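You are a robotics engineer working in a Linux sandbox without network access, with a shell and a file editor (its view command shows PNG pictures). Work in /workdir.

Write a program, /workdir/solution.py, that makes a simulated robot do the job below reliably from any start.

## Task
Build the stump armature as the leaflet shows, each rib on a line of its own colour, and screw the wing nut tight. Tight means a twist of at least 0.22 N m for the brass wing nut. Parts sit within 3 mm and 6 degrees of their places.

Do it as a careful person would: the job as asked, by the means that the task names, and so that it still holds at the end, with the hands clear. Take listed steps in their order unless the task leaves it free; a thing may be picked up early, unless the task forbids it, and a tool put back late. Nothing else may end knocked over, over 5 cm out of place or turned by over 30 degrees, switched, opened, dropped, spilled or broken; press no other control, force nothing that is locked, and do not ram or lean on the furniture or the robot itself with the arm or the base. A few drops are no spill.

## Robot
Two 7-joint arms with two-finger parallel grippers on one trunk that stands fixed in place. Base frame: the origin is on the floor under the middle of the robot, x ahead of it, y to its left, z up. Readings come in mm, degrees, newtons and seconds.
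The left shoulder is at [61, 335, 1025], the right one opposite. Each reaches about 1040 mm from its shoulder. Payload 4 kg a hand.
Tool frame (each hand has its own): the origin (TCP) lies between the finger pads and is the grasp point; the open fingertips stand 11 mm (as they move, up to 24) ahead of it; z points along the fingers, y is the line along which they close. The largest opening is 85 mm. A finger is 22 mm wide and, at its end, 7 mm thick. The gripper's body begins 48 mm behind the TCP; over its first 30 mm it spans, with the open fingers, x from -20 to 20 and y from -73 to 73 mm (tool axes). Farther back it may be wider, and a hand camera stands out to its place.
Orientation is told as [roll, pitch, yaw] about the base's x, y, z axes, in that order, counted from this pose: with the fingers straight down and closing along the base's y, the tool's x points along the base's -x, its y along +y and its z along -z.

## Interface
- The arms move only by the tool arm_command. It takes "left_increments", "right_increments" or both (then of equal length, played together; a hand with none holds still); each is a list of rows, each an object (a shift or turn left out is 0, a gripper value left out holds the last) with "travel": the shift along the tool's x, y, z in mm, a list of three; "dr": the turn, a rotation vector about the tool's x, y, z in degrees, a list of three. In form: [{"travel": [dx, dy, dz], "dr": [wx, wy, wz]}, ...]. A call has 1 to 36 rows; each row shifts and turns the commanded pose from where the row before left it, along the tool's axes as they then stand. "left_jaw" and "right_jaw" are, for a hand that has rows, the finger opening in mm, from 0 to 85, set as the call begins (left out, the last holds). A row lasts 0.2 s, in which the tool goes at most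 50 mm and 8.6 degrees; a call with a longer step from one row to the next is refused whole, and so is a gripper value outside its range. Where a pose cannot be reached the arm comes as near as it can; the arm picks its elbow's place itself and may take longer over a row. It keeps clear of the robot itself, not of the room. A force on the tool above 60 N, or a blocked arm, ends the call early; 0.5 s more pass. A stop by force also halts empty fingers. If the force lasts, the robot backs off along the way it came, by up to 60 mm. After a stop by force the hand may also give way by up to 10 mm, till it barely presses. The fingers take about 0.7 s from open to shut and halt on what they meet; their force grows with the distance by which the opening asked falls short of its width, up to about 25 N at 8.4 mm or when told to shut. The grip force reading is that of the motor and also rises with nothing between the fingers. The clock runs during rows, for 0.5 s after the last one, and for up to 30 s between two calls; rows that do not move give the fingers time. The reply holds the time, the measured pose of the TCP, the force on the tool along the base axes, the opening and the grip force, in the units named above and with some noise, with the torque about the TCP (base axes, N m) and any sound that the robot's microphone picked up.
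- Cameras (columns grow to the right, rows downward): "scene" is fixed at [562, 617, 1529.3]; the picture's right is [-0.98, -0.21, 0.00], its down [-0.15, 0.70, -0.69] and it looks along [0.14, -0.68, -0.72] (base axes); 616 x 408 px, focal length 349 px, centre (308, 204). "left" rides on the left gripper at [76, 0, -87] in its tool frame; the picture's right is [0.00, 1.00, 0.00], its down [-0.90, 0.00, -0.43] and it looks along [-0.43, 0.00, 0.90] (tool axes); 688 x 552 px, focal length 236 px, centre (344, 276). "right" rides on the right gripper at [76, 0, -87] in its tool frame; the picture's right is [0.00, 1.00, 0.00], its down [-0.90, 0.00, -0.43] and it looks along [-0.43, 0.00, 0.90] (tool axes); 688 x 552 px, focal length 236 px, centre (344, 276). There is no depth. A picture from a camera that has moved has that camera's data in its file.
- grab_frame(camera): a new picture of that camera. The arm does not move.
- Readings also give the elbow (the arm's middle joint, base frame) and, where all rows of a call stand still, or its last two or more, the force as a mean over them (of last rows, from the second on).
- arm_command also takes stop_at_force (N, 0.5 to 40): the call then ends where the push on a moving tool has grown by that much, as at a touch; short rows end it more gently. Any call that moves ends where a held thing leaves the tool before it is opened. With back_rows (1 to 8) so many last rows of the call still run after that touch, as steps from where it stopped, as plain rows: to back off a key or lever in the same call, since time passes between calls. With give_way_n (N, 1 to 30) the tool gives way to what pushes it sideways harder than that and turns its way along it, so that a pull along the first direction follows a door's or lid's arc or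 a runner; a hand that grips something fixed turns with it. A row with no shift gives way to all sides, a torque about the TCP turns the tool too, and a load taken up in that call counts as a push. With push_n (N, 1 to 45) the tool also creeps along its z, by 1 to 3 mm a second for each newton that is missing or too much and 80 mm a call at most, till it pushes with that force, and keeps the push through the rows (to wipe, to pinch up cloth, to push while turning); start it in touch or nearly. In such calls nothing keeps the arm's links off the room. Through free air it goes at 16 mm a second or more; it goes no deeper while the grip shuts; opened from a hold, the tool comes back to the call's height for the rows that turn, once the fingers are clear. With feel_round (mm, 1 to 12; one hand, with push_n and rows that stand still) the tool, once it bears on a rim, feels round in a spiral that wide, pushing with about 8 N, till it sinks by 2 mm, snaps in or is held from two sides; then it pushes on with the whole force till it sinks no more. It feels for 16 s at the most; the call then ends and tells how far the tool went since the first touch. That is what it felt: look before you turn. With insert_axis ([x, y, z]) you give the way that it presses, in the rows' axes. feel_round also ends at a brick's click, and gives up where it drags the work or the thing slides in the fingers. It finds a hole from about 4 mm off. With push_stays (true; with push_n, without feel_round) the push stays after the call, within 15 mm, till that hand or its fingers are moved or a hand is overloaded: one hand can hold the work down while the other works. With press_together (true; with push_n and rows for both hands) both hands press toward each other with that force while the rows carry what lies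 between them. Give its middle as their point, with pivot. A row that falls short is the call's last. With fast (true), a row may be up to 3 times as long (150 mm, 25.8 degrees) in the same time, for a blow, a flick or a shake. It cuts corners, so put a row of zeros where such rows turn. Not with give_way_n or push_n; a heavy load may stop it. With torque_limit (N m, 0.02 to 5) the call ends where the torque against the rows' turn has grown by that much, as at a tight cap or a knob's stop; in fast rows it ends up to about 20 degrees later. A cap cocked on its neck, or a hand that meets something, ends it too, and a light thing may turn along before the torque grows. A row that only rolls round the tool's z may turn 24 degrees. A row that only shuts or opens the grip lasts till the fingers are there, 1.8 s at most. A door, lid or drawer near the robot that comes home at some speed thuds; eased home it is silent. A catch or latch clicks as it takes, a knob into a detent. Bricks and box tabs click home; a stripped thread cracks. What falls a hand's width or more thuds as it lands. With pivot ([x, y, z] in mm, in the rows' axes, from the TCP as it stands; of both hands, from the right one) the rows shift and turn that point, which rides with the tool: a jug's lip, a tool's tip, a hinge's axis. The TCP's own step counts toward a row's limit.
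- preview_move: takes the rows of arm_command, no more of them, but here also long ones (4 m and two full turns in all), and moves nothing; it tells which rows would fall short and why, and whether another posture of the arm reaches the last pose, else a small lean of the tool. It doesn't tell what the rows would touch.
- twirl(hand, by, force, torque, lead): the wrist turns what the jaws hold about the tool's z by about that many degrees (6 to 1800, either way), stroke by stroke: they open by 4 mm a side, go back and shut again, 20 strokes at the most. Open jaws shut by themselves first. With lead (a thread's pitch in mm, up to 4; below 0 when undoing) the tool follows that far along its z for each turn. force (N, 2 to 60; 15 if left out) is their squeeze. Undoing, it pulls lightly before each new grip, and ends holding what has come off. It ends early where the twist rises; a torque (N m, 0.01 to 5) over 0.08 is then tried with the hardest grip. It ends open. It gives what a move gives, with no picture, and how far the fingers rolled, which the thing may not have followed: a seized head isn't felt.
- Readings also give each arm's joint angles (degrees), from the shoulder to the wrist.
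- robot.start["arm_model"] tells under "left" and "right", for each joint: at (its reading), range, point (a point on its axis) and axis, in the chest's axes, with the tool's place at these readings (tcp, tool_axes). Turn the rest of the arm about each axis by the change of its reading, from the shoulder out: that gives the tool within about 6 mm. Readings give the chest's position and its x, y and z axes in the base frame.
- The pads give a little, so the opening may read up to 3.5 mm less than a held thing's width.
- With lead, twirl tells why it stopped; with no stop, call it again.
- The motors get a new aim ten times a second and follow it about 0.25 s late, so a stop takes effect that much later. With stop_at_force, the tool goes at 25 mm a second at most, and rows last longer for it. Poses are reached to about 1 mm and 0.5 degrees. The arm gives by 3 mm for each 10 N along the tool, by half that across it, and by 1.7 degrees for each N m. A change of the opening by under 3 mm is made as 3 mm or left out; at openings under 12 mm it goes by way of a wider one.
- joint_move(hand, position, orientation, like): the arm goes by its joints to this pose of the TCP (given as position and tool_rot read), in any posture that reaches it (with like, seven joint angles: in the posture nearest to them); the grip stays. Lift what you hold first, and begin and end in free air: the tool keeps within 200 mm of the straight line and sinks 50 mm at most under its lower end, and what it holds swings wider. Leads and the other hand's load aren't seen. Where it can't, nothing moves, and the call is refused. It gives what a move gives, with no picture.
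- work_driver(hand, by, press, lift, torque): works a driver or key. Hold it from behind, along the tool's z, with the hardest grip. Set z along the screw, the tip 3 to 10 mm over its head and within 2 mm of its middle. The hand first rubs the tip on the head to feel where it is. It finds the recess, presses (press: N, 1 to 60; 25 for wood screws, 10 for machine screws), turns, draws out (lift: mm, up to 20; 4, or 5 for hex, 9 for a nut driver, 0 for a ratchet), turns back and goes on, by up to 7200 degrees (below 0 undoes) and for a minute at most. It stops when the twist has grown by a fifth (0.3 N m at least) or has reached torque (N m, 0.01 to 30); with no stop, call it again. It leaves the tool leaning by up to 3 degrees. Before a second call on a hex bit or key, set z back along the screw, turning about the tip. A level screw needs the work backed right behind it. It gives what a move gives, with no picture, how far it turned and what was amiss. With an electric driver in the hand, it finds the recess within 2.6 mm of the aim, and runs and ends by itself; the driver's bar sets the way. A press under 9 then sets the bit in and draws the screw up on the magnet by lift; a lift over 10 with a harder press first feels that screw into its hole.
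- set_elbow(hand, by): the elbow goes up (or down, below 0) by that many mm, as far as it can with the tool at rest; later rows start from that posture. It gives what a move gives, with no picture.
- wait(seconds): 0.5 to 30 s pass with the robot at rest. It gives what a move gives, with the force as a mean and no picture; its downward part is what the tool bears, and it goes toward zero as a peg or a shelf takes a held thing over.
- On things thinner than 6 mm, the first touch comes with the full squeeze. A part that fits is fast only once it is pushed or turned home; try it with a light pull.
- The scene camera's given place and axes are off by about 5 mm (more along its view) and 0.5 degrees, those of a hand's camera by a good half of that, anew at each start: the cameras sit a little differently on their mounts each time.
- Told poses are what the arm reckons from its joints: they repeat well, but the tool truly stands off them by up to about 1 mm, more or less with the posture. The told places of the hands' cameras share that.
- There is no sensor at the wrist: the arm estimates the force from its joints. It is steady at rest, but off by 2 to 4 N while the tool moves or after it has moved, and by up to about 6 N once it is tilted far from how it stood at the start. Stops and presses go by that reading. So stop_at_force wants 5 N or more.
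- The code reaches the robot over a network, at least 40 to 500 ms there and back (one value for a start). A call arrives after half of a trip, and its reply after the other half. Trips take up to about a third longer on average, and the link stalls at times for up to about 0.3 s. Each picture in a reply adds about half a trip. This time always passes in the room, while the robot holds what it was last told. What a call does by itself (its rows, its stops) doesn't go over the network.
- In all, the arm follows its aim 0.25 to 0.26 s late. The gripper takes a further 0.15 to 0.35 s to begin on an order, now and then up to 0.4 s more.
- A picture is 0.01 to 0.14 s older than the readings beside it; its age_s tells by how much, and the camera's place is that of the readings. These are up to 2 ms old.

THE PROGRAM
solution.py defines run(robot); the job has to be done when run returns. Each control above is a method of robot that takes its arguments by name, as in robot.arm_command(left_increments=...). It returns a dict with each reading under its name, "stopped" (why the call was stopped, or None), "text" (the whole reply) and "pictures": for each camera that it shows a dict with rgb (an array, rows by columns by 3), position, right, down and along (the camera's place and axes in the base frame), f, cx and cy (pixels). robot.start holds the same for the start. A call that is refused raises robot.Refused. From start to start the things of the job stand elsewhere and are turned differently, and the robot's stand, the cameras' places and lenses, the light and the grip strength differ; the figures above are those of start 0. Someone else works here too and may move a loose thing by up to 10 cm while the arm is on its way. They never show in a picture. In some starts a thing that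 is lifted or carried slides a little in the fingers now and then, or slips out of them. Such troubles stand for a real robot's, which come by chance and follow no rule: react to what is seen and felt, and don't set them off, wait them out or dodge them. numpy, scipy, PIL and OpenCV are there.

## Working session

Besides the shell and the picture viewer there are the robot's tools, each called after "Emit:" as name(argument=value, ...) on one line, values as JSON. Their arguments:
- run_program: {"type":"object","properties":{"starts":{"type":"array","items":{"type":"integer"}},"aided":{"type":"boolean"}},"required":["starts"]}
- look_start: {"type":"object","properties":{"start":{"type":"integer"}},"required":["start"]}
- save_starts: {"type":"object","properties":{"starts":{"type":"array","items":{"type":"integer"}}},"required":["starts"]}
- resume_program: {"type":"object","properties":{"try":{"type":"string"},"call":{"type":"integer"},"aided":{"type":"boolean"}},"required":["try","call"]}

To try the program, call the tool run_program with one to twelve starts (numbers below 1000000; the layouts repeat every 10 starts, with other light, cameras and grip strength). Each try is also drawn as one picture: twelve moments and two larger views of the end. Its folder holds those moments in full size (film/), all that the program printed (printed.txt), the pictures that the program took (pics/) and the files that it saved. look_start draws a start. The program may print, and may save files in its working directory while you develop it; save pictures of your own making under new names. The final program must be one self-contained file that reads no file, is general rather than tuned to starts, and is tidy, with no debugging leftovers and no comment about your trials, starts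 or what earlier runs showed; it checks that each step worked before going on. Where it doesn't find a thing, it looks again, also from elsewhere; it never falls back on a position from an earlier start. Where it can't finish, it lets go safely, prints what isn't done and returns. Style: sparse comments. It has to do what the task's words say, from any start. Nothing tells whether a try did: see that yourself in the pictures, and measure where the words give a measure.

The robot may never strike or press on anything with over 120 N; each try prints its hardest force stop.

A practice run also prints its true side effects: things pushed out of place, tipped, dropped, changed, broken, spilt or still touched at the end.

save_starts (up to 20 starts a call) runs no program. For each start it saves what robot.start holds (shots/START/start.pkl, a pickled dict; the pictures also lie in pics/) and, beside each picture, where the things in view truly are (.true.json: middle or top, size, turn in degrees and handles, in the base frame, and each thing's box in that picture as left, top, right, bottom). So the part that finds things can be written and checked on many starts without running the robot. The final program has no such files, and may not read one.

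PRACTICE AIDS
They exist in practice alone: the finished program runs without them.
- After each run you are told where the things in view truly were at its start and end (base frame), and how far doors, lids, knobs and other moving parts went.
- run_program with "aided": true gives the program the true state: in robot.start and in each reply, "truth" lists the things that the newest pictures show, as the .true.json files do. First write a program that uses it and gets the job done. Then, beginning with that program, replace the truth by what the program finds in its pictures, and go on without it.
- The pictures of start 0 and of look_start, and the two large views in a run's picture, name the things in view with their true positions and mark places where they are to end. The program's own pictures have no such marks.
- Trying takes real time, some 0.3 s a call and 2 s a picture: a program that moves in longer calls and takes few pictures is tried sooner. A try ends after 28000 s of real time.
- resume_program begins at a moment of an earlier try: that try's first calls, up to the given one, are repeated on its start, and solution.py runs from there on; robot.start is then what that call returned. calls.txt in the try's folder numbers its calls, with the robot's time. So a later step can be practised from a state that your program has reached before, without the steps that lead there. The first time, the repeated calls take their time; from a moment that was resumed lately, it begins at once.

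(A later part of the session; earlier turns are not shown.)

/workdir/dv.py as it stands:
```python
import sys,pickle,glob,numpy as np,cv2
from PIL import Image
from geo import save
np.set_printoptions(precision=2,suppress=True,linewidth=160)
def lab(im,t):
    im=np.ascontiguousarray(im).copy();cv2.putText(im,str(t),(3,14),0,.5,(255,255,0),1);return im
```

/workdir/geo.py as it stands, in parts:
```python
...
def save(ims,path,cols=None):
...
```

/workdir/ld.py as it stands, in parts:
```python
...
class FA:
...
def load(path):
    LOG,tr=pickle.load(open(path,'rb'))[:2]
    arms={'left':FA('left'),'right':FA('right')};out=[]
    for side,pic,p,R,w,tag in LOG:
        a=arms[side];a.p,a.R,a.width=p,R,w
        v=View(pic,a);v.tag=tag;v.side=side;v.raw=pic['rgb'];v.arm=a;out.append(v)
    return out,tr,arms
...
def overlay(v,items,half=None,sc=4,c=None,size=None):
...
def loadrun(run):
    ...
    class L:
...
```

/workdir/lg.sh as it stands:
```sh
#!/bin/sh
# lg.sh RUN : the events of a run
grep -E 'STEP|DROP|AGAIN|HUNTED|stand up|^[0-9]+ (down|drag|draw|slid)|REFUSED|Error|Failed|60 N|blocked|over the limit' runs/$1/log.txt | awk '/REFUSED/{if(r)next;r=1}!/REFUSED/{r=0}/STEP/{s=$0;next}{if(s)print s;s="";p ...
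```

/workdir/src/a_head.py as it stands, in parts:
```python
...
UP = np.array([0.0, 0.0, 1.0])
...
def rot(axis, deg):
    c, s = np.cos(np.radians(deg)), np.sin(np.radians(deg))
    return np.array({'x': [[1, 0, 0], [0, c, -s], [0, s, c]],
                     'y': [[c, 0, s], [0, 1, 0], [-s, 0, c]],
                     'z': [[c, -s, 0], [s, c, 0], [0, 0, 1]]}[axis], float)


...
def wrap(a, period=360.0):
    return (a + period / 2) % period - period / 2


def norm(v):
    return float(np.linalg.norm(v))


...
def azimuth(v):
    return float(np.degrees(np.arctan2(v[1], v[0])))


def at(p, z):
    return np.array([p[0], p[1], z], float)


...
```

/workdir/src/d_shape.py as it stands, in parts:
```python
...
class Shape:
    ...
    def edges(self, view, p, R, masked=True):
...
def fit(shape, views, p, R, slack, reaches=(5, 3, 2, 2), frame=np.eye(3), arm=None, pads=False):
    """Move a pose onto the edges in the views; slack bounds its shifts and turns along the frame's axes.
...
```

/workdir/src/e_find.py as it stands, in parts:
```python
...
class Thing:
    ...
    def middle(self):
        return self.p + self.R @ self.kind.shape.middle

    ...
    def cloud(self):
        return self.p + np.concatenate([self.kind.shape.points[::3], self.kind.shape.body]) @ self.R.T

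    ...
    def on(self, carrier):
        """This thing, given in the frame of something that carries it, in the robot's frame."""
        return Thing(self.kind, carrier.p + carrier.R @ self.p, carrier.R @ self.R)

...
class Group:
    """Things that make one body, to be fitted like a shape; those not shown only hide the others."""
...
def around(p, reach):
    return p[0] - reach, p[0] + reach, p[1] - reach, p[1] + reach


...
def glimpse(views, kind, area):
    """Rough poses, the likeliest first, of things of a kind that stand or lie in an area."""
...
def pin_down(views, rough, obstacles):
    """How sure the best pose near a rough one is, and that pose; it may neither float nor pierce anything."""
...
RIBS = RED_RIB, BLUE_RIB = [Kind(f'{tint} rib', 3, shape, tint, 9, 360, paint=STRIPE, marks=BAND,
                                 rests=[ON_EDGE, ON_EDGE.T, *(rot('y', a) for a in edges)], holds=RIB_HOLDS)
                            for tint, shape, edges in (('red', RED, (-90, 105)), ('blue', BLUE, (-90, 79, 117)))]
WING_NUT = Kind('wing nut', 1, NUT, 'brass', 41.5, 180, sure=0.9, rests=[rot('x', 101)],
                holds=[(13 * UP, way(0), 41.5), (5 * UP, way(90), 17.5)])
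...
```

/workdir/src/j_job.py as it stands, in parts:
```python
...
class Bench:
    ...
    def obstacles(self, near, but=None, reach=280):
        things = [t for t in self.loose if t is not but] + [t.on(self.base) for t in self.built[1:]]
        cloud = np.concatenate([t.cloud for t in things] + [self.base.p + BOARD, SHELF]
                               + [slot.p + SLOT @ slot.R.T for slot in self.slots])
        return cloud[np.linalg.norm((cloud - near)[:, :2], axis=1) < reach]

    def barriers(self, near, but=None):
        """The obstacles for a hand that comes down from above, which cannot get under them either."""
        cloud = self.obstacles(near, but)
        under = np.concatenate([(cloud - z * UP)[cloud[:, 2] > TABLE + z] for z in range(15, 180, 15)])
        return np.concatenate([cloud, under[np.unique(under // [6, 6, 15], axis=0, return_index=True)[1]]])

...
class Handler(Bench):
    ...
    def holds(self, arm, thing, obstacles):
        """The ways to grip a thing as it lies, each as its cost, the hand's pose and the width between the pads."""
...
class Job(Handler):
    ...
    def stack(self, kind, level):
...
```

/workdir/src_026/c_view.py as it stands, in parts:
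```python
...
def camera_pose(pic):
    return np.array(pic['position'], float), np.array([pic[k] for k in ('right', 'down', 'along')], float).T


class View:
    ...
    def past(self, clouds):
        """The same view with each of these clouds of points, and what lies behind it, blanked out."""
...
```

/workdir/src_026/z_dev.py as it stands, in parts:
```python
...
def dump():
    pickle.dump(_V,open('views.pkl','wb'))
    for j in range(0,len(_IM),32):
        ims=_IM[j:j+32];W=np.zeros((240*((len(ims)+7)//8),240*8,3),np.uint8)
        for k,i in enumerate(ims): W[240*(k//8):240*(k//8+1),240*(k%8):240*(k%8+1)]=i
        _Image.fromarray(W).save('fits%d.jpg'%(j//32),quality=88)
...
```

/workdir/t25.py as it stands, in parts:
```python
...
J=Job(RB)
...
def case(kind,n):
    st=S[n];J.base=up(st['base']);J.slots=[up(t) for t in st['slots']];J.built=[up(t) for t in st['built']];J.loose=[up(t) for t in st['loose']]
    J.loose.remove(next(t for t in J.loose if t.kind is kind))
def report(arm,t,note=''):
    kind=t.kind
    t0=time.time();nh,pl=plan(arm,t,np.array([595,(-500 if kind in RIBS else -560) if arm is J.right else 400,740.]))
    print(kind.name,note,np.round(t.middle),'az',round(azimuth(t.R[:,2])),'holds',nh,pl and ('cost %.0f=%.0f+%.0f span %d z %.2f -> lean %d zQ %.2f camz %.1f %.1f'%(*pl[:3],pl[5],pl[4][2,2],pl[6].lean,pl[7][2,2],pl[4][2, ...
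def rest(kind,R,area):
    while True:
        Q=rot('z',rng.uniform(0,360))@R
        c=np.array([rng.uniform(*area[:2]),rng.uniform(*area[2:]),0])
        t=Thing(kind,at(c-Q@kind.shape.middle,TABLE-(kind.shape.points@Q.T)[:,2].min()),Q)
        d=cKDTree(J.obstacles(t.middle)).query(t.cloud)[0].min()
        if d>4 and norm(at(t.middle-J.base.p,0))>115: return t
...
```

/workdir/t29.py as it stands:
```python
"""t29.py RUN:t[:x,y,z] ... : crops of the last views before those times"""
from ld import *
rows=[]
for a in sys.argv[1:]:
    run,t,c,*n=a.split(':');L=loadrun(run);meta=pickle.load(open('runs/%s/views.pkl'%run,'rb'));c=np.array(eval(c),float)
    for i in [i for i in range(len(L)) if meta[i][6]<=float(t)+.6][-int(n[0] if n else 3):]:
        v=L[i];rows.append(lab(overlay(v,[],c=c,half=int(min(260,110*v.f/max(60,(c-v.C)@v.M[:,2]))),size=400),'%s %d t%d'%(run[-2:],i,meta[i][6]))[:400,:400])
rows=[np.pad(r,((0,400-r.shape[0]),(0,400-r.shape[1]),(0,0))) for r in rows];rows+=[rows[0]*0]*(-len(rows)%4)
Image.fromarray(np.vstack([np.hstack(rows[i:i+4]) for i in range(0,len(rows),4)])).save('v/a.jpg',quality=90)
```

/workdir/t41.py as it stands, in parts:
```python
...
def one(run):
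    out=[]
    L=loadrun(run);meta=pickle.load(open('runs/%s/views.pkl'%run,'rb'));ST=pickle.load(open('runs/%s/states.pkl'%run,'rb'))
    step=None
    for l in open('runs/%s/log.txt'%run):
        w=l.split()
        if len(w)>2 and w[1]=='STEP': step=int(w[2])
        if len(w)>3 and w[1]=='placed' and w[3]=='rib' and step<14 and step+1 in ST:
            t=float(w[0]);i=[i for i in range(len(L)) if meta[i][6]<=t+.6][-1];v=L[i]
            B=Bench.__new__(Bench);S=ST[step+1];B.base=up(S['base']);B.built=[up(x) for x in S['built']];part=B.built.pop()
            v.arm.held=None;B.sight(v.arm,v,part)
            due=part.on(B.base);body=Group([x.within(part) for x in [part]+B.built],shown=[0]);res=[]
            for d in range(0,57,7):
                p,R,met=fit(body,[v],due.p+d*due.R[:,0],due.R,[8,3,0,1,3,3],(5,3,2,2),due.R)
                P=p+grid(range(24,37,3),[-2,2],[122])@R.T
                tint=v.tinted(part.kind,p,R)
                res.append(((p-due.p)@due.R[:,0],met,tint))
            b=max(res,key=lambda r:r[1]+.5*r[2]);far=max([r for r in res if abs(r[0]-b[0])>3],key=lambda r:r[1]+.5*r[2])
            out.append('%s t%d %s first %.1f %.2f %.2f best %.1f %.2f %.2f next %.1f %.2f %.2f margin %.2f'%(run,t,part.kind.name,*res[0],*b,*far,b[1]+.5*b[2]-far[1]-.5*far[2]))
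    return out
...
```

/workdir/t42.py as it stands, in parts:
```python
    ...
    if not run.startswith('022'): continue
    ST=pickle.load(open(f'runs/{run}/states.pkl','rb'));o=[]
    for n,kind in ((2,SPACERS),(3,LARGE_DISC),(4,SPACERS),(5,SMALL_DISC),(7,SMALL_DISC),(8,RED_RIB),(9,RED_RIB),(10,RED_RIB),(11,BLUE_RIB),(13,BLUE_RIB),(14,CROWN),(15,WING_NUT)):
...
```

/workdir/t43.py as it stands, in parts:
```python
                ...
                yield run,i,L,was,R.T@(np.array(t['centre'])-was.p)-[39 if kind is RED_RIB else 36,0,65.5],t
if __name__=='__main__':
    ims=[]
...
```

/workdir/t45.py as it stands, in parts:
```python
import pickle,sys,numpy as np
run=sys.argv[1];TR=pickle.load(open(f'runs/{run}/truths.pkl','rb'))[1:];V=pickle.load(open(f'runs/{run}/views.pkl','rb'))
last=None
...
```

```bash
cd /workdir; cat > t46.py <<'E'
from ld import *
import sys
K={k.name:k for k in [*globals().values()] if isinstance(k,Kind)}
up=lambda t:Thing(K[t[0]],t[1],t[2])
def cases(runs,lo=1):
    for run in runs:
        ST=pickle.load(open(f'runs/{run}/states.pkl','rb'));L=loadrun(run);meta=pickle.load(open(f'runs/{run}/views.pkl','rb'))
        y0=np.mean([up(ST[n]['base']).yaw for n in ST if 3<=n<=8])
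        seen=set()
        for n,st in ST.items():
            built=[up(t) for t in st['built']];nr=sum(t.kind in RIBS for t in built)
            if nr<lo or nr in seen: continue
            seen.add(nr)
            i=max(i for i in range(len(meta)) if meta[i][6]<=st['t']+.01)
            if norm(at(meta[i][1]-st['base'][1],0))>150: i-=1
            yield run,nr,L[i],up(st['base']),built,y0
if __name__=='__main__':
  ims=[]
  for run in sys.argv[1:]:
    o=[]
    for _,nr,v,base,built,y0 in cases([run],3):
        r=[]
        for view in (v,v.past([t.on(base).cloud for t in built if t.kind in RIBS])):
            f=[fit(Group(built,[0]),[view],base.p,rot('z',y0+d),[.5,.5,0,0,0,4],(4,3,2,2)) for d in (-2.5,2.5)]
            r.append('%.1f/%.1f'%tuple(wrap(azimuth(x[1][:,0])-y0) for x in f))
        o.append('%d:%s>%s(%d)'%(nr,*r,len(Group(built,[0]).edges(view,base.p,base.R)[0])))
        if nr==6: ims.append(overlay(view,[(Group(built,[0]),base.p,f[0][1])],c=base.p+10*UP,half=130,size=640))
    print(run,*o)
  Image.fromarray(np.hstack(ims[:3])).save('v/a.jpg',quality=90)
E
python3 t46.py 033_start77 022_start50 022_start51 022_start52 022_start53 022_start55 022_start56 022_start57 022_start58 022_start59 033_start79 033_start70
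```

```text
033_start77 3:0.1/0.2>0.0/0.1(127) 4:0.0/0.1>-0.2/-0.1(91) 5:-0.4/0.4>-0.3/-0.1(41) 6:-3.3/0.1>-2.5/0.2(0)
022_start50 3:0.0/0.1>0.0/0.1(121) 4:0.1/0.1>0.2/0.2(82) 5:0.0/0.1>-0.1/0.1(36) 6:-0.0/0.2>-2.5/2.5(2)
022_start51 3:-0.1/0.0>-0.0/0.1(125) 4:-0.0/0.1>0.1/0.3(83) 5:-0.1/-0.0>-0.3/-0.1(36) 6:-0.0/2.3>-2.5/2.5(5)
022_start52 3:0.2/0.2>0.1/0.2(126) 4:0.2/0.3>0.1/0.2(91) 5:0.2/0.3>0.0/0.2(40) 6:-1.2/0.1>-2.5/0.4(10)
022_start53 3:0.2/0.2>0.1/0.2(127) 4:0.3/0.4>0.2/0.3(89) 5:0.5/0.6>0.3/0.5(40) 6:0.5/0.8>-2.5/2.5(0)
022_start55 3:-0.1/-0.0>-0.1/0.0(125) 4:-0.0/0.1>0.1/0.2(84) 5:-0.1/0.0>-0.0/0.2(35) 6:-0.2/3.0>-0.4/2.5(6)
022_start56 3:-0.0/0.0>-0.1/-0.0(121) 4:0.0/0.1>-0.1/0.0(87) 5:0.2/0.4>0.0/0.2(40) 6:0.0/0.4>-2.5/2.5(2)
022_start57 3:0.1/0.2>0.1/0.1(126) 4:0.1/0.2>-0.0/0.1(92) 5:-0.1/-0.0>-0.2/0.0(39) 6:-0.2/0.1>-0.4/2.5(3)
022_start58 3:0.0/0.1>0.0/0.1(125) 4:0.1/0.2>-0.1/0.0(88) 5:0.1/0.2>-0.1/0.1(39) 6:0.3/0.4>-2.5/2.5(2)
022_start59 3:-0.2/-0.1>-0.2/-0.2(123) 4:-0.1/-0.0>-0.1/0.0(83) 5:-0.1/-0.1>-0.1/0.0(39) 6:-0.2/-0.1>-2.5/2.5(0)
033_start79 3:0.2/0.2>0.1/0.2(127) 4:0.1/0.2>0.2/0.2(87) 5:0.0/0.1>-0.0/0.2(39) 6:0.2/0.3>-0.3/2.5(6)
033_start70 3:0.2/0.2>0.1/0.2(124) 4:0.3/0.4>0.3/0.4(85) 5:-0.3/-0.3>-0.4/-0.3(38)
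```

View /workdir/v/a.jpg

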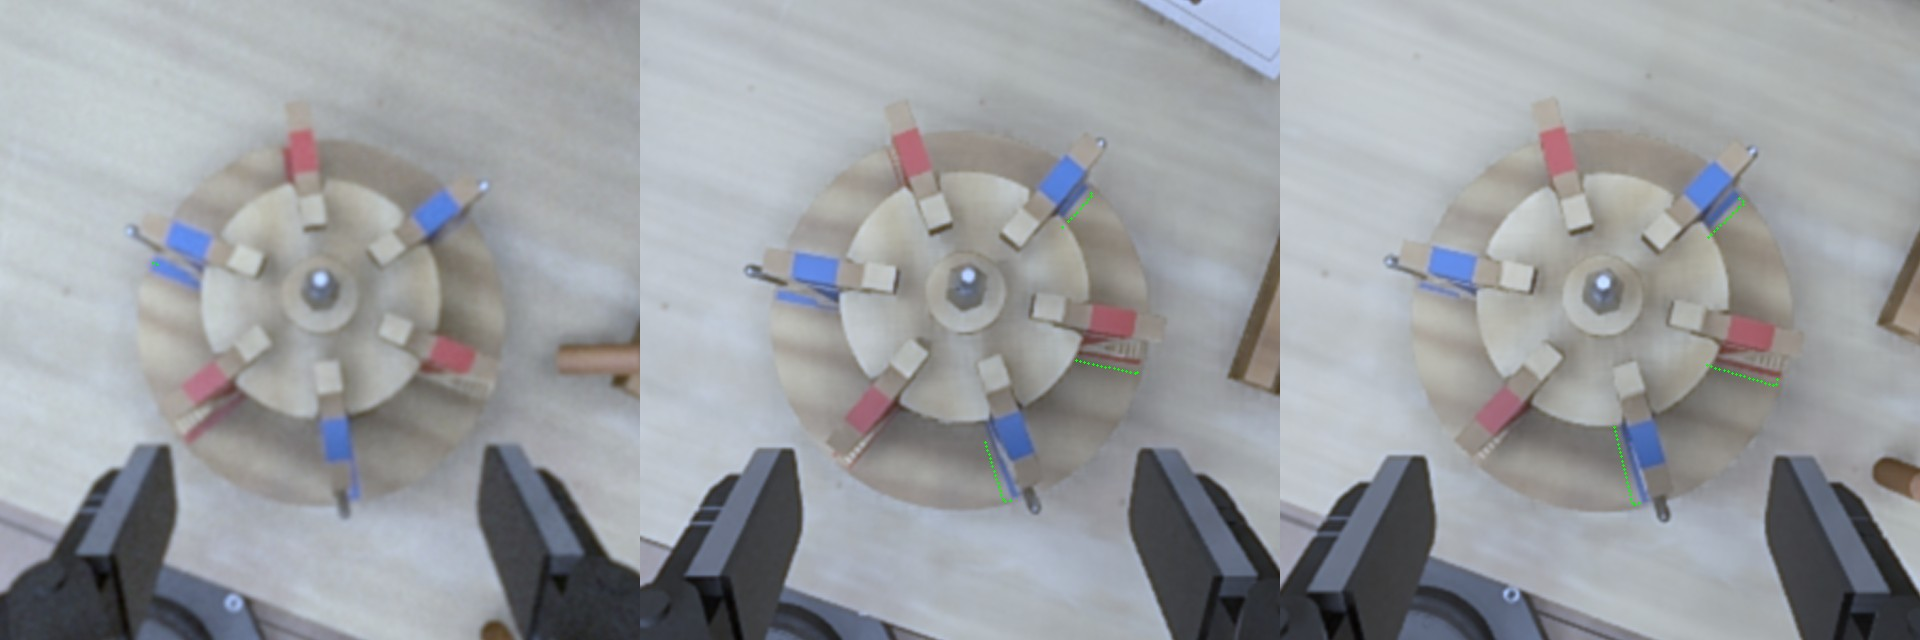

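```bash
cd /workdir; grep -h -o 'blocked ([^;]*' runs/0[23]*/log.txt | sort | uniq -c; for s in 72 55; do echo == $s; ./lg.sh 033_start$s 200 | tail -24; done; grep -E ' draw ' runs/033*/log.txt; echo == 79;  ./lg.sh 033_start79 200 | tail -34
```

```text
      8 blocked (forearm on something ou 
      2 blocked (hand on something outs 
      5 blocked (hand on something outsi 
      2 blocked (upper arm on something 
     10 blocked (upper arm on something  
== 72
802 stand up blue rib [762,-221,765] 93.3 cost 70.25 [768,-202,785] [0,0,-1] [0,0,0] to [634,-514,744] 156.03 90.0
836 down [0,-0,0]
848 stand up blue rib [575,-560,744] 90.0 cost 5.77 [578,-585,762] [0,0,-1] [-0,-0,-0] to [578,-376,740] -5.05 0.0
871 AGAIN the blue rib slipped out
922 HUNTED blue rib [569,-574,744] 90.15 truth [(571,-573,744)]
929 stand up blue rib [569,-574,744] 90.15 cost 6.03 [570,-607,761] [-0,0,-1] [-0,-0,-0] to [581,-367,740] -20.05 0.0
954 REFUSED [596,-391,985] [-9,34,-5,69,3,76,-86] [-39,60,0,82,-74,101,144] it found no way there; nothing moved
972 down [0,0,-0]
990 AGAIN the blue rib is not where it was
1026 HUNTED blue rib [600,-437,744] 90.23 truth [(601,-436,744)]
1032 stand up blue rib [600,-437,744] 90.23 cost 6.44 [570,-452,761] [0,-0,-1] [-0,-0,-0] to [541,-545,740] -23.97 0.0
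1066 down [0,-0,1]
1117 STEP 14
1117 drag blue rib [865,-426,744] [30,-52,0] 50.0 [869,-435,763] [0,0,-0] -8.19 991.34
1181 HUNTED blue rib [867,-435,744] 89.91 truth [(869,-434,744)]
1181 drag blue rib [867,-435,744] [15,-58,0] 45.78 [872,-444,763] [0,0,-0] -6.17 991.34
1251 HUNTED blue rib [868,-439,744] 90.07 truth [(869,-439,744)]
1251 drag blue rib [868,-439,744] [15,-58,0] 42.71 [872,-448,762] [0,0,-0] -3.73 991.34
1321 HUNTED blue rib [867,-443,744] 90.16 truth [(869,-442,744)]
1321 drag blue rib [867,-443,744] [42,-42,0] 41.76 [869,-454,760] [0,0,-0] -6.5 993.13
1384 HUNTED blue rib [871,-448,743] 90.61 truth [(873,-447,744)]
1384 drag blue rib [871,-448,743] [15,58,0] 38.35 [874,-459,759] [0,0,-0] 94.71 1094.91
    raise Failed(f'a {thing.kind.name} is out of reach')
<run_path>.Failed: a blue rib is out of reach
== 55
204 REFUSED [571,361,913] [16,38,4,84,28,66,63] [26,48,-0,90,57,78,-139] it found no way there; nothing moved
220 down [0,-0,-0]
442 STEP 11
457 DROP red rib 9 [664,-174,809]
458 AGAIN the red rib slipped out
469 HUNTED red rib [700,-195,775] 61.14 truth [(700,-197,776)]
501 stand up red rib [700,-195,775] 61.14 cost 9.41 [679,-191,795] [-0,0,-1] [0,-0,-0] to [552,-528,740] -53.97 0.0
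535 down [0,0,1]
580 STEP 12
597 DROP blue rib 13 [692,-157,810]
599 AGAIN the blue rib slipped out
629 HUNTED blue rib [773,-332,767] 89.67 truth [(773,-333,766)]
637 stand up blue rib [773,-332,767] 89.67 cost 72.04 [798,-351,786] [0,-0,-1] [0,-0,0] to [581,-634,744] 156.03 90.0
669 down [0,-0,0]
680 stand up blue rib [575,-560,744] 90.0 cost 7.46 [601,-535,762] [-0,-0,-1] [0,0,-0] to [582,-395,740] 24.95 0.0
704 REFUSED [594,-367,988] [1,35,-5,69,18,79,72] [29,44,0,101,77,80,-145] it found no way there; nothing moved
725 down [0,-0,0]
818 STEP 14
834 DROP blue rib 14 [691,-169,809]
836 AGAIN the blue rib slipped out
867 HUNTED blue rib [796,-308,762] 90.19 truth [(795,-309,762)]
867 drag blue rib [796,-308,762] [60,0,0] 0 [795,-318,789] [0,0,-1] 98.89 -7.49
    raise Failed(f'a {thing.kind.name} is out of reach')
<run_path>.Failed: a blue rib is out of reach
runs/033_start55/log.txt:52 draw [645.4, -116.0, 763.4] [645.0, -112.0, 764.0] 0.0 0.2
runs/033_start70/log.txt:51 draw [673.1, -113.4, 763.9] [675.0, -112.0, 764.0] 0.0 0.12
runs/033_start72/log.txt:52 draw [683.8, -105.0, 763.5] [685.0, -102.0, 764.0] 4.78 1.74
runs/033_start75/log.txt:50 draw [646.7, -116.4, 764.9] [645.0, -112.0, 764.0] 0.0 0.24
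runs/033_start77/log.txt:52 draw [660.8, -96.4, 763.8] [665.0, -92.0, 764.0] 12.08 10.4
runs/033_start79/log.txt:54 draw [645.9, -98.6, 764.2] [655.0, -102.0, 764.0] 3.65 0.49
== 79
1409 AGAIN the arm met something on its way
1518 HUNTED blue rib [555,-581,744] 89.85 truth [(552,-583,744)]
1525 stand up blue rib [555,-581,744] 89.85 cost 7.04 [520,-593,762] [0,0,-1] [0,0,0] to [543,-357,740] 29.0 0.0
1560 down [0,0,-0]
1610 STEP 15
1642 AGAIN the cap slipped out
1666 HUNTED cap [853,257,754] 0.0 truth []
1704 STEP 16
1740 DROP wing nut 11 [647,-256,819]
1742 AGAIN the wing nut slipped out
1758 HUNTED wing nut [639,-273,751] 6.65 truth []
1798 AGAIN the wing nut slipped out
1807 HUNTED wing nut [618,-293,746] 121.52 truth []
1807 drag wing nut [618,-293,746] [-30,52,0] 0 [620,-289,783] [0,0,-1] -10.0 -10.0
1861 HUNTED wing nut [600,-255,748] 89.44 truth []
1861 drag wing nut [600,-255,748] [-42,42,0] 0 [604,-252,780] [0,0,-1] -10.0 -10.0
1914 HUNTED wing nut [559,-215,748] 90.24 truth []
1914 drag wing nut [559,-215,748] [42,-42,0] 0 [563,-213,779] [0,0,-1] -10.0 -10.0
1965 HUNTED wing nut [602,-256,747] 89.48 truth []
1965 drag wing nut [602,-256,747] [-30,-52,0] 0 [607,-256,779] [0,0,-1] -10.0 -10.0
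2004 HUNTED wing nut [574,-308,747] 89.65 truth []
2004 drag wing nut [574,-308,747] [-30,-52,0] 0 [578,-308,779] [0,0,-1] -10.0 -10.0
2042 HUNTED wing nut [545,-360,747] 89.68 truth []
2042 drag wing nut [545,-360,747] [-0,-60,0] 0 [549,-360,779] [0,0,-1] -10.0 -10.0
2080 HUNTED wing nut [546,-418,748] 89.69 truth []
2080 drag wing nut [546,-418,748] [0,60,0] 0 [550,-418,780] [0,0,-1] -10.0 -10.0
2122 HUNTED wing nut [546,-360,748] 89.17 truth []
2122 drag wing nut [546,-360,748] [-0,-60,0] 0 [551,-360,779] [0,0,-1] -10.0 -10.0
2161 HUNTED wing nut [548,-416,747] 90.74 truth []
2161 drag wing nut [548,-416,747] [0,60,0] 0 [553,-416,779] [0,0,-1] -10.0 -10.0
2200 HUNTED wing nut [549,-358,748] 89.08 truth []
2200 drag wing nut [549,-358,748] [-0,-60,0] 0 [553,-358,779] [0,0,-1] -10.0 -10.0
    raise Failed(f'a fallen {kind.name} could not be stood up')
<run_path>.Failed: a fallen wing nut could not be stood up
```

```bash
cd /workdir; python3 t29.py 033_start55:867:796,-308,762:4 033_start72:1384:871,-448,744:4; cat > t47.py <<'E'
import sys;sys.argv=['',0]
from t25 import *
case(WING_NUT,15)
for a in (90,101,121):
  for i in range(4): report(J.right,rest(WING_NUT,rot('x',a),(540,640,-420,-250)),str(a))
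E
python3 t47.py
```

```text
wing nut 90 [ 567. -413.  749.] az 139 holds 12 cost 20=14+6 span 41 z -0.87 -> lean 0 zQ -0.50 camz -0.5 0.9 0.5s
wing nut 90 [ 622. -420.  749.] az -113 holds 11 cost 8=5+3 span 41 z -0.50 -> lean 0 zQ -0.87 camz 0.9 -0.5 0.6s
wing nut 90 [ 543. -296.  749.] az -141 holds 13 cost 12=6+6 span 41 z -0.87 -> lean 0 zQ -0.50 camz -0.5 0.9 0.8s
wing nut 90 [ 626. -328.  749.] az -27 holds 8 cost 17=12+6 span 41 z -0.87 -> lean 0 zQ -0.50 camz -0.5 0.9 0.6s
wing nut 101 [ 582. -415.  747.] az 18 holds 13 cost 63=2+61 span 41 z -1.00 -> lean 101 zQ -1.00 camz 0.0 0.0 0.4s
wing nut 101 [ 607. -310.  747.] az -45 holds 0 None 0.2s
wing nut 101 [ 578. -250.  747.] az 132 holds 12 cost 27=16+11 span 41 z -0.71 -> lean 0 zQ -0.56 camz -0.7 0.8 0.6s
wing nut 101 [ 609. -309.  747.] az -97 holds 2 cost 66=6+60 span 41 z -0.97 -> lean 101 zQ -0.97 camz -0.3 -0.3 0.3s
wing nut 121 [ 579. -397.  747.] az 158 holds 8 cost 66=8+58 span 41 z -1.00 -> lean 101 zQ -0.94 camz 0.0 -0.3 0.2s
wing nut 121 [ 593. -367.  747.] az 170 holds 0 None 0.2s
wing nut 121 [ 555. -343.  747.] az 31 holds 14 cost 65=7+57 span 41 z -0.97 -> lean 101 zQ -1.00 camz -0.3 0.1 0.4s
wing nut 121 [ 563. -411.  747.] az -163 holds 12 cost 63=5+57 span 41 z -0.97 -> lean 101 zQ -1.00 camz 0.3 -0.1 0.4s
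```

View /workdir/v/a.jpg

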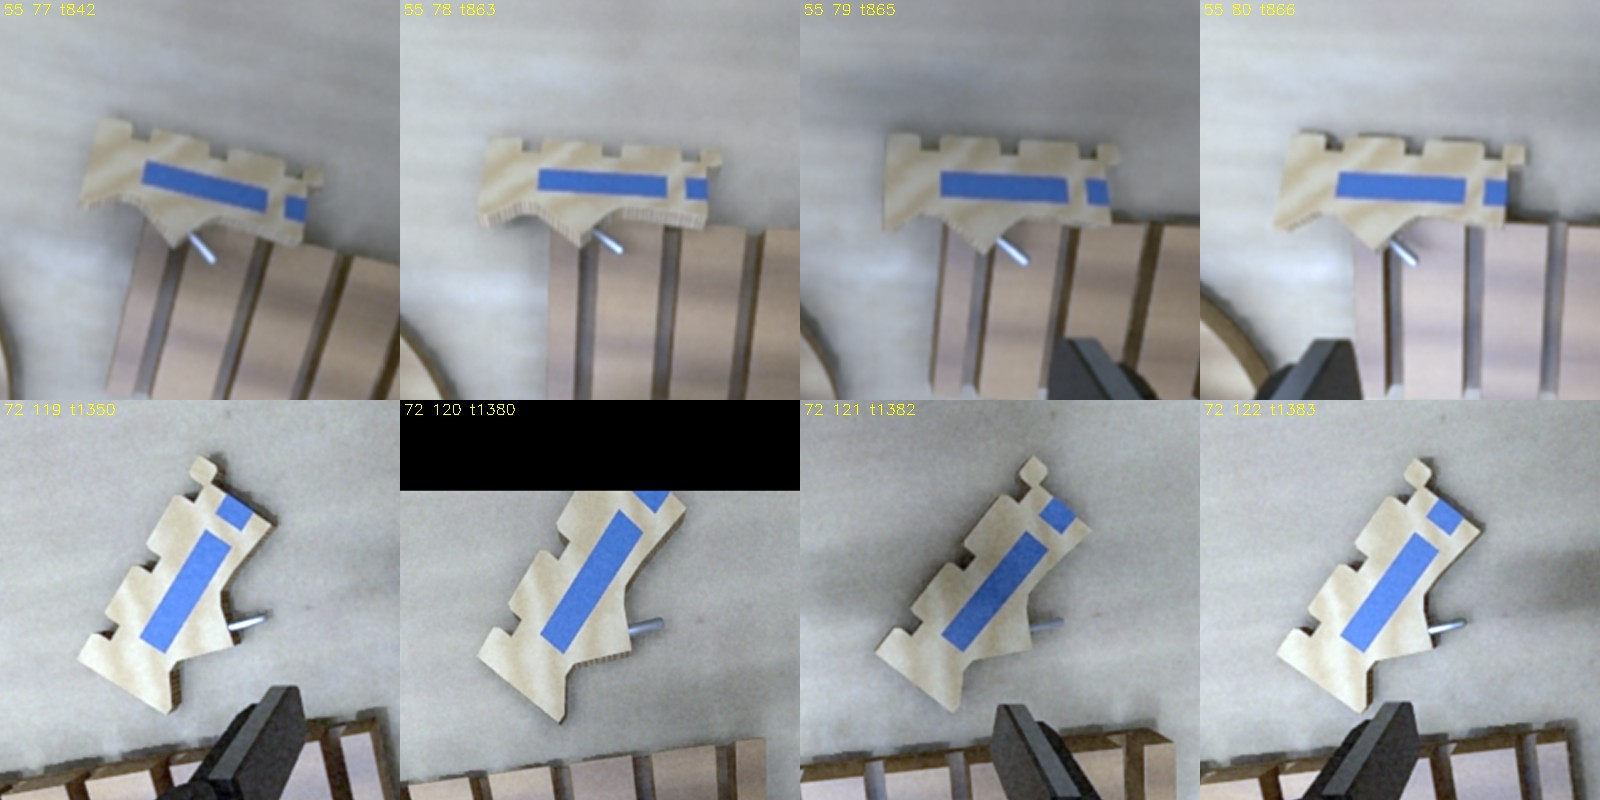

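```bash
cd /workdir; cat > t48.py <<'E'
import sys;A=sys.argv[1:];sys.argv=['',0]
from t25 import *
def get(a):
    run,t,name,c=a.split(':');t=float(t);c=np.array(eval(c),float);kind=K[name.replace('_',' ')]
    ST=pickle.load(open(f'runs/{run}/states.pkl','rb'));st=[s for s in ST.values() if s['t']<=t][-1]
    J.base=up(st['base']);J.slots=[up(x) for x in st['slots']];J.built=[up(x) for x in st['built']];J.loose=[up(x) for x in st['loose']]
    same=[x for x in J.loose if x.kind is kind]
    if same: J.loose.remove(min(same,key=lambda x:norm(x.p-c)))
    L=loadrun(run);meta=pickle.load(open('runs/%s/views.pkl'%run,'rb'));V=[L[i] for i in [i for i in range(len(L)) if meta[i][6]<=t+.6][-3:]]
    g=glimpse(V,kind,around(c,40))
    return max((pin_down(V,x,J.obstacles(c)) for x in g),key=lambda f:f[0])[1]
if __name__=='__main__':
  for a in A:
    t=get(a);arm=J.right;print(t.middle.round(),t.R.round(2).tolist(),'low',t.cloud[:,2].min())
    pickle.dump((t.kind.name,t.p,t.R),open('v/%s.pkl'%a.split(':')[0],'wb'))
    H=list(J.holds(arm,t,J.barriers(t.middle)));print(' holds',[(int(h[0]),round(h[2][2,2],1),h[3]) for h in H][:30])
    report(arm,t)
E
python3 t48.py 033_start72:1384:blue_rib:871,-448,744 033_start79:2161:wing_nut:548,-416,747 033_start79:1914:wing_nut:559,-215,748 033_start55:867:blue_rib:796,-308,762
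```

```text
[ 872. -448.  744.] [[-0.73, -0.01, 0.69], [-0.69, 0.0, -0.73], [0.0, -1.0, -0.01]] low 738.5246555666693
 holds [(1508, np.float64(-0.7), 45), (1507, np.float64(-0.9), 45), (1115, np.float64(-1.0), 45), (1113, np.float64(-1.0), 45), (1115, np.float64(-1.0), 45), (121, np.float64(-0.9), 45), (117, np.float64(-0.7), 45), (117, np.float64(-0.7), 45), (121, np.float64(-0.9), 45), (1115, np.float64(-1.0), 45), (1113, np.float64(-1.0), 45), (1115, np.float64(-1.0), 45), (1507, np.float64(-0.9), 45), (1508, np.float64(-0.7), 45), (1508, np.float64(-0.7), 45), (1507, np.float64(-0.9), 45), (1115, np.float64(-1.0), 45), (1113, np.float64(-1.0), 45), (1115, np.float64(-1.0), 45), (1116, np.float64(-0.9), 45), (117, np.float64(-0.7), 45), (117, np.float64(-0.7), 45), (1116, np.float64(-0.9), 45), (1115, np.float64(-1.0), 45), (1113, np.float64(-1.0), 45), (1115, np.float64(-1.0), 45), (1507, np.float64(-0.9), 45), (1508, np.float64(-0.7), 45), (1508, np.float64(-0.7), 45), (1507, np.float64(-0.9), 45)]
blue rib  [ 872. -448.  744.] az -47 holds 0 None 0.1s
[ 549. -417.  748.] [[-0.01, 0.01, -1.0], [0.93, 0.38, -0.01], [0.38, -0.93, -0.01]] low 738.0392637774777
 holds []
wing nut  [ 549. -417.  748.] az -179 holds 0 None 0.0s
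[ 559. -215.  748.] [[0.48, -0.21, -0.85], [-0.79, 0.34, -0.52], [0.39, 0.92, -0.0]] low 737.9866588131454
 holds []
wing nut  [ 559. -215.  748.] az -149 holds 0 None 0.0s
[ 796. -309.  763.] [[-0.85, -0.53, -0.02], [0.02, 0.02, -1.0], [0.53, -0.85, -0.0]] low 739.4233393431041
 holds []
blue rib  [ 796. -309.  763.] az -91 holds 0 None 0.0s
```

```bash
cd /workdir; cat > t49.py <<'E'
from ld import *
ims=[]
for s in range(10):
    pic=pickle.load(open(f'shots/{s}/start.pkl','rb'))['pictures']['scene'];C,M=camera_pose(pic);rgb=np.asarray(pic['rgb'])
    # picture of the plane z=740
    xs=np.arange(1100,700,-2.);ys=np.arange(250,-550,-2.)
    P=np.stack([*np.meshgrid(xs,ys,indexing='ij'),np.full((len(xs),len(ys)),740.)],-1);q=(P-C)@M
    uv=(np.array([pic['cx'],pic['cy']])+pic['f']*q[...,:2]/q[...,2:]).astype(np.float32)
    im=cv2.remap(rgb,uv,None,cv2.INTER_LINEAR).copy()
    for y in (-420,-300,60): cv2.line(im,(int((250-y)/2),95),(int((250-y)/2),125),(255,0,0),1)
    cv2.line(im,(0,105),(400,105),(0,255,0),1)
    ims.append(im)
Image.fromarray(np.vstack([np.hstack(ims[i:i+4]+[ims[0]*0]*(4-len(ims[i:i+4]))) for i in (0,4,8)])).save('v/a.jpg',quality=90)
E
python3 t49.py
```

```text
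(no output)
```

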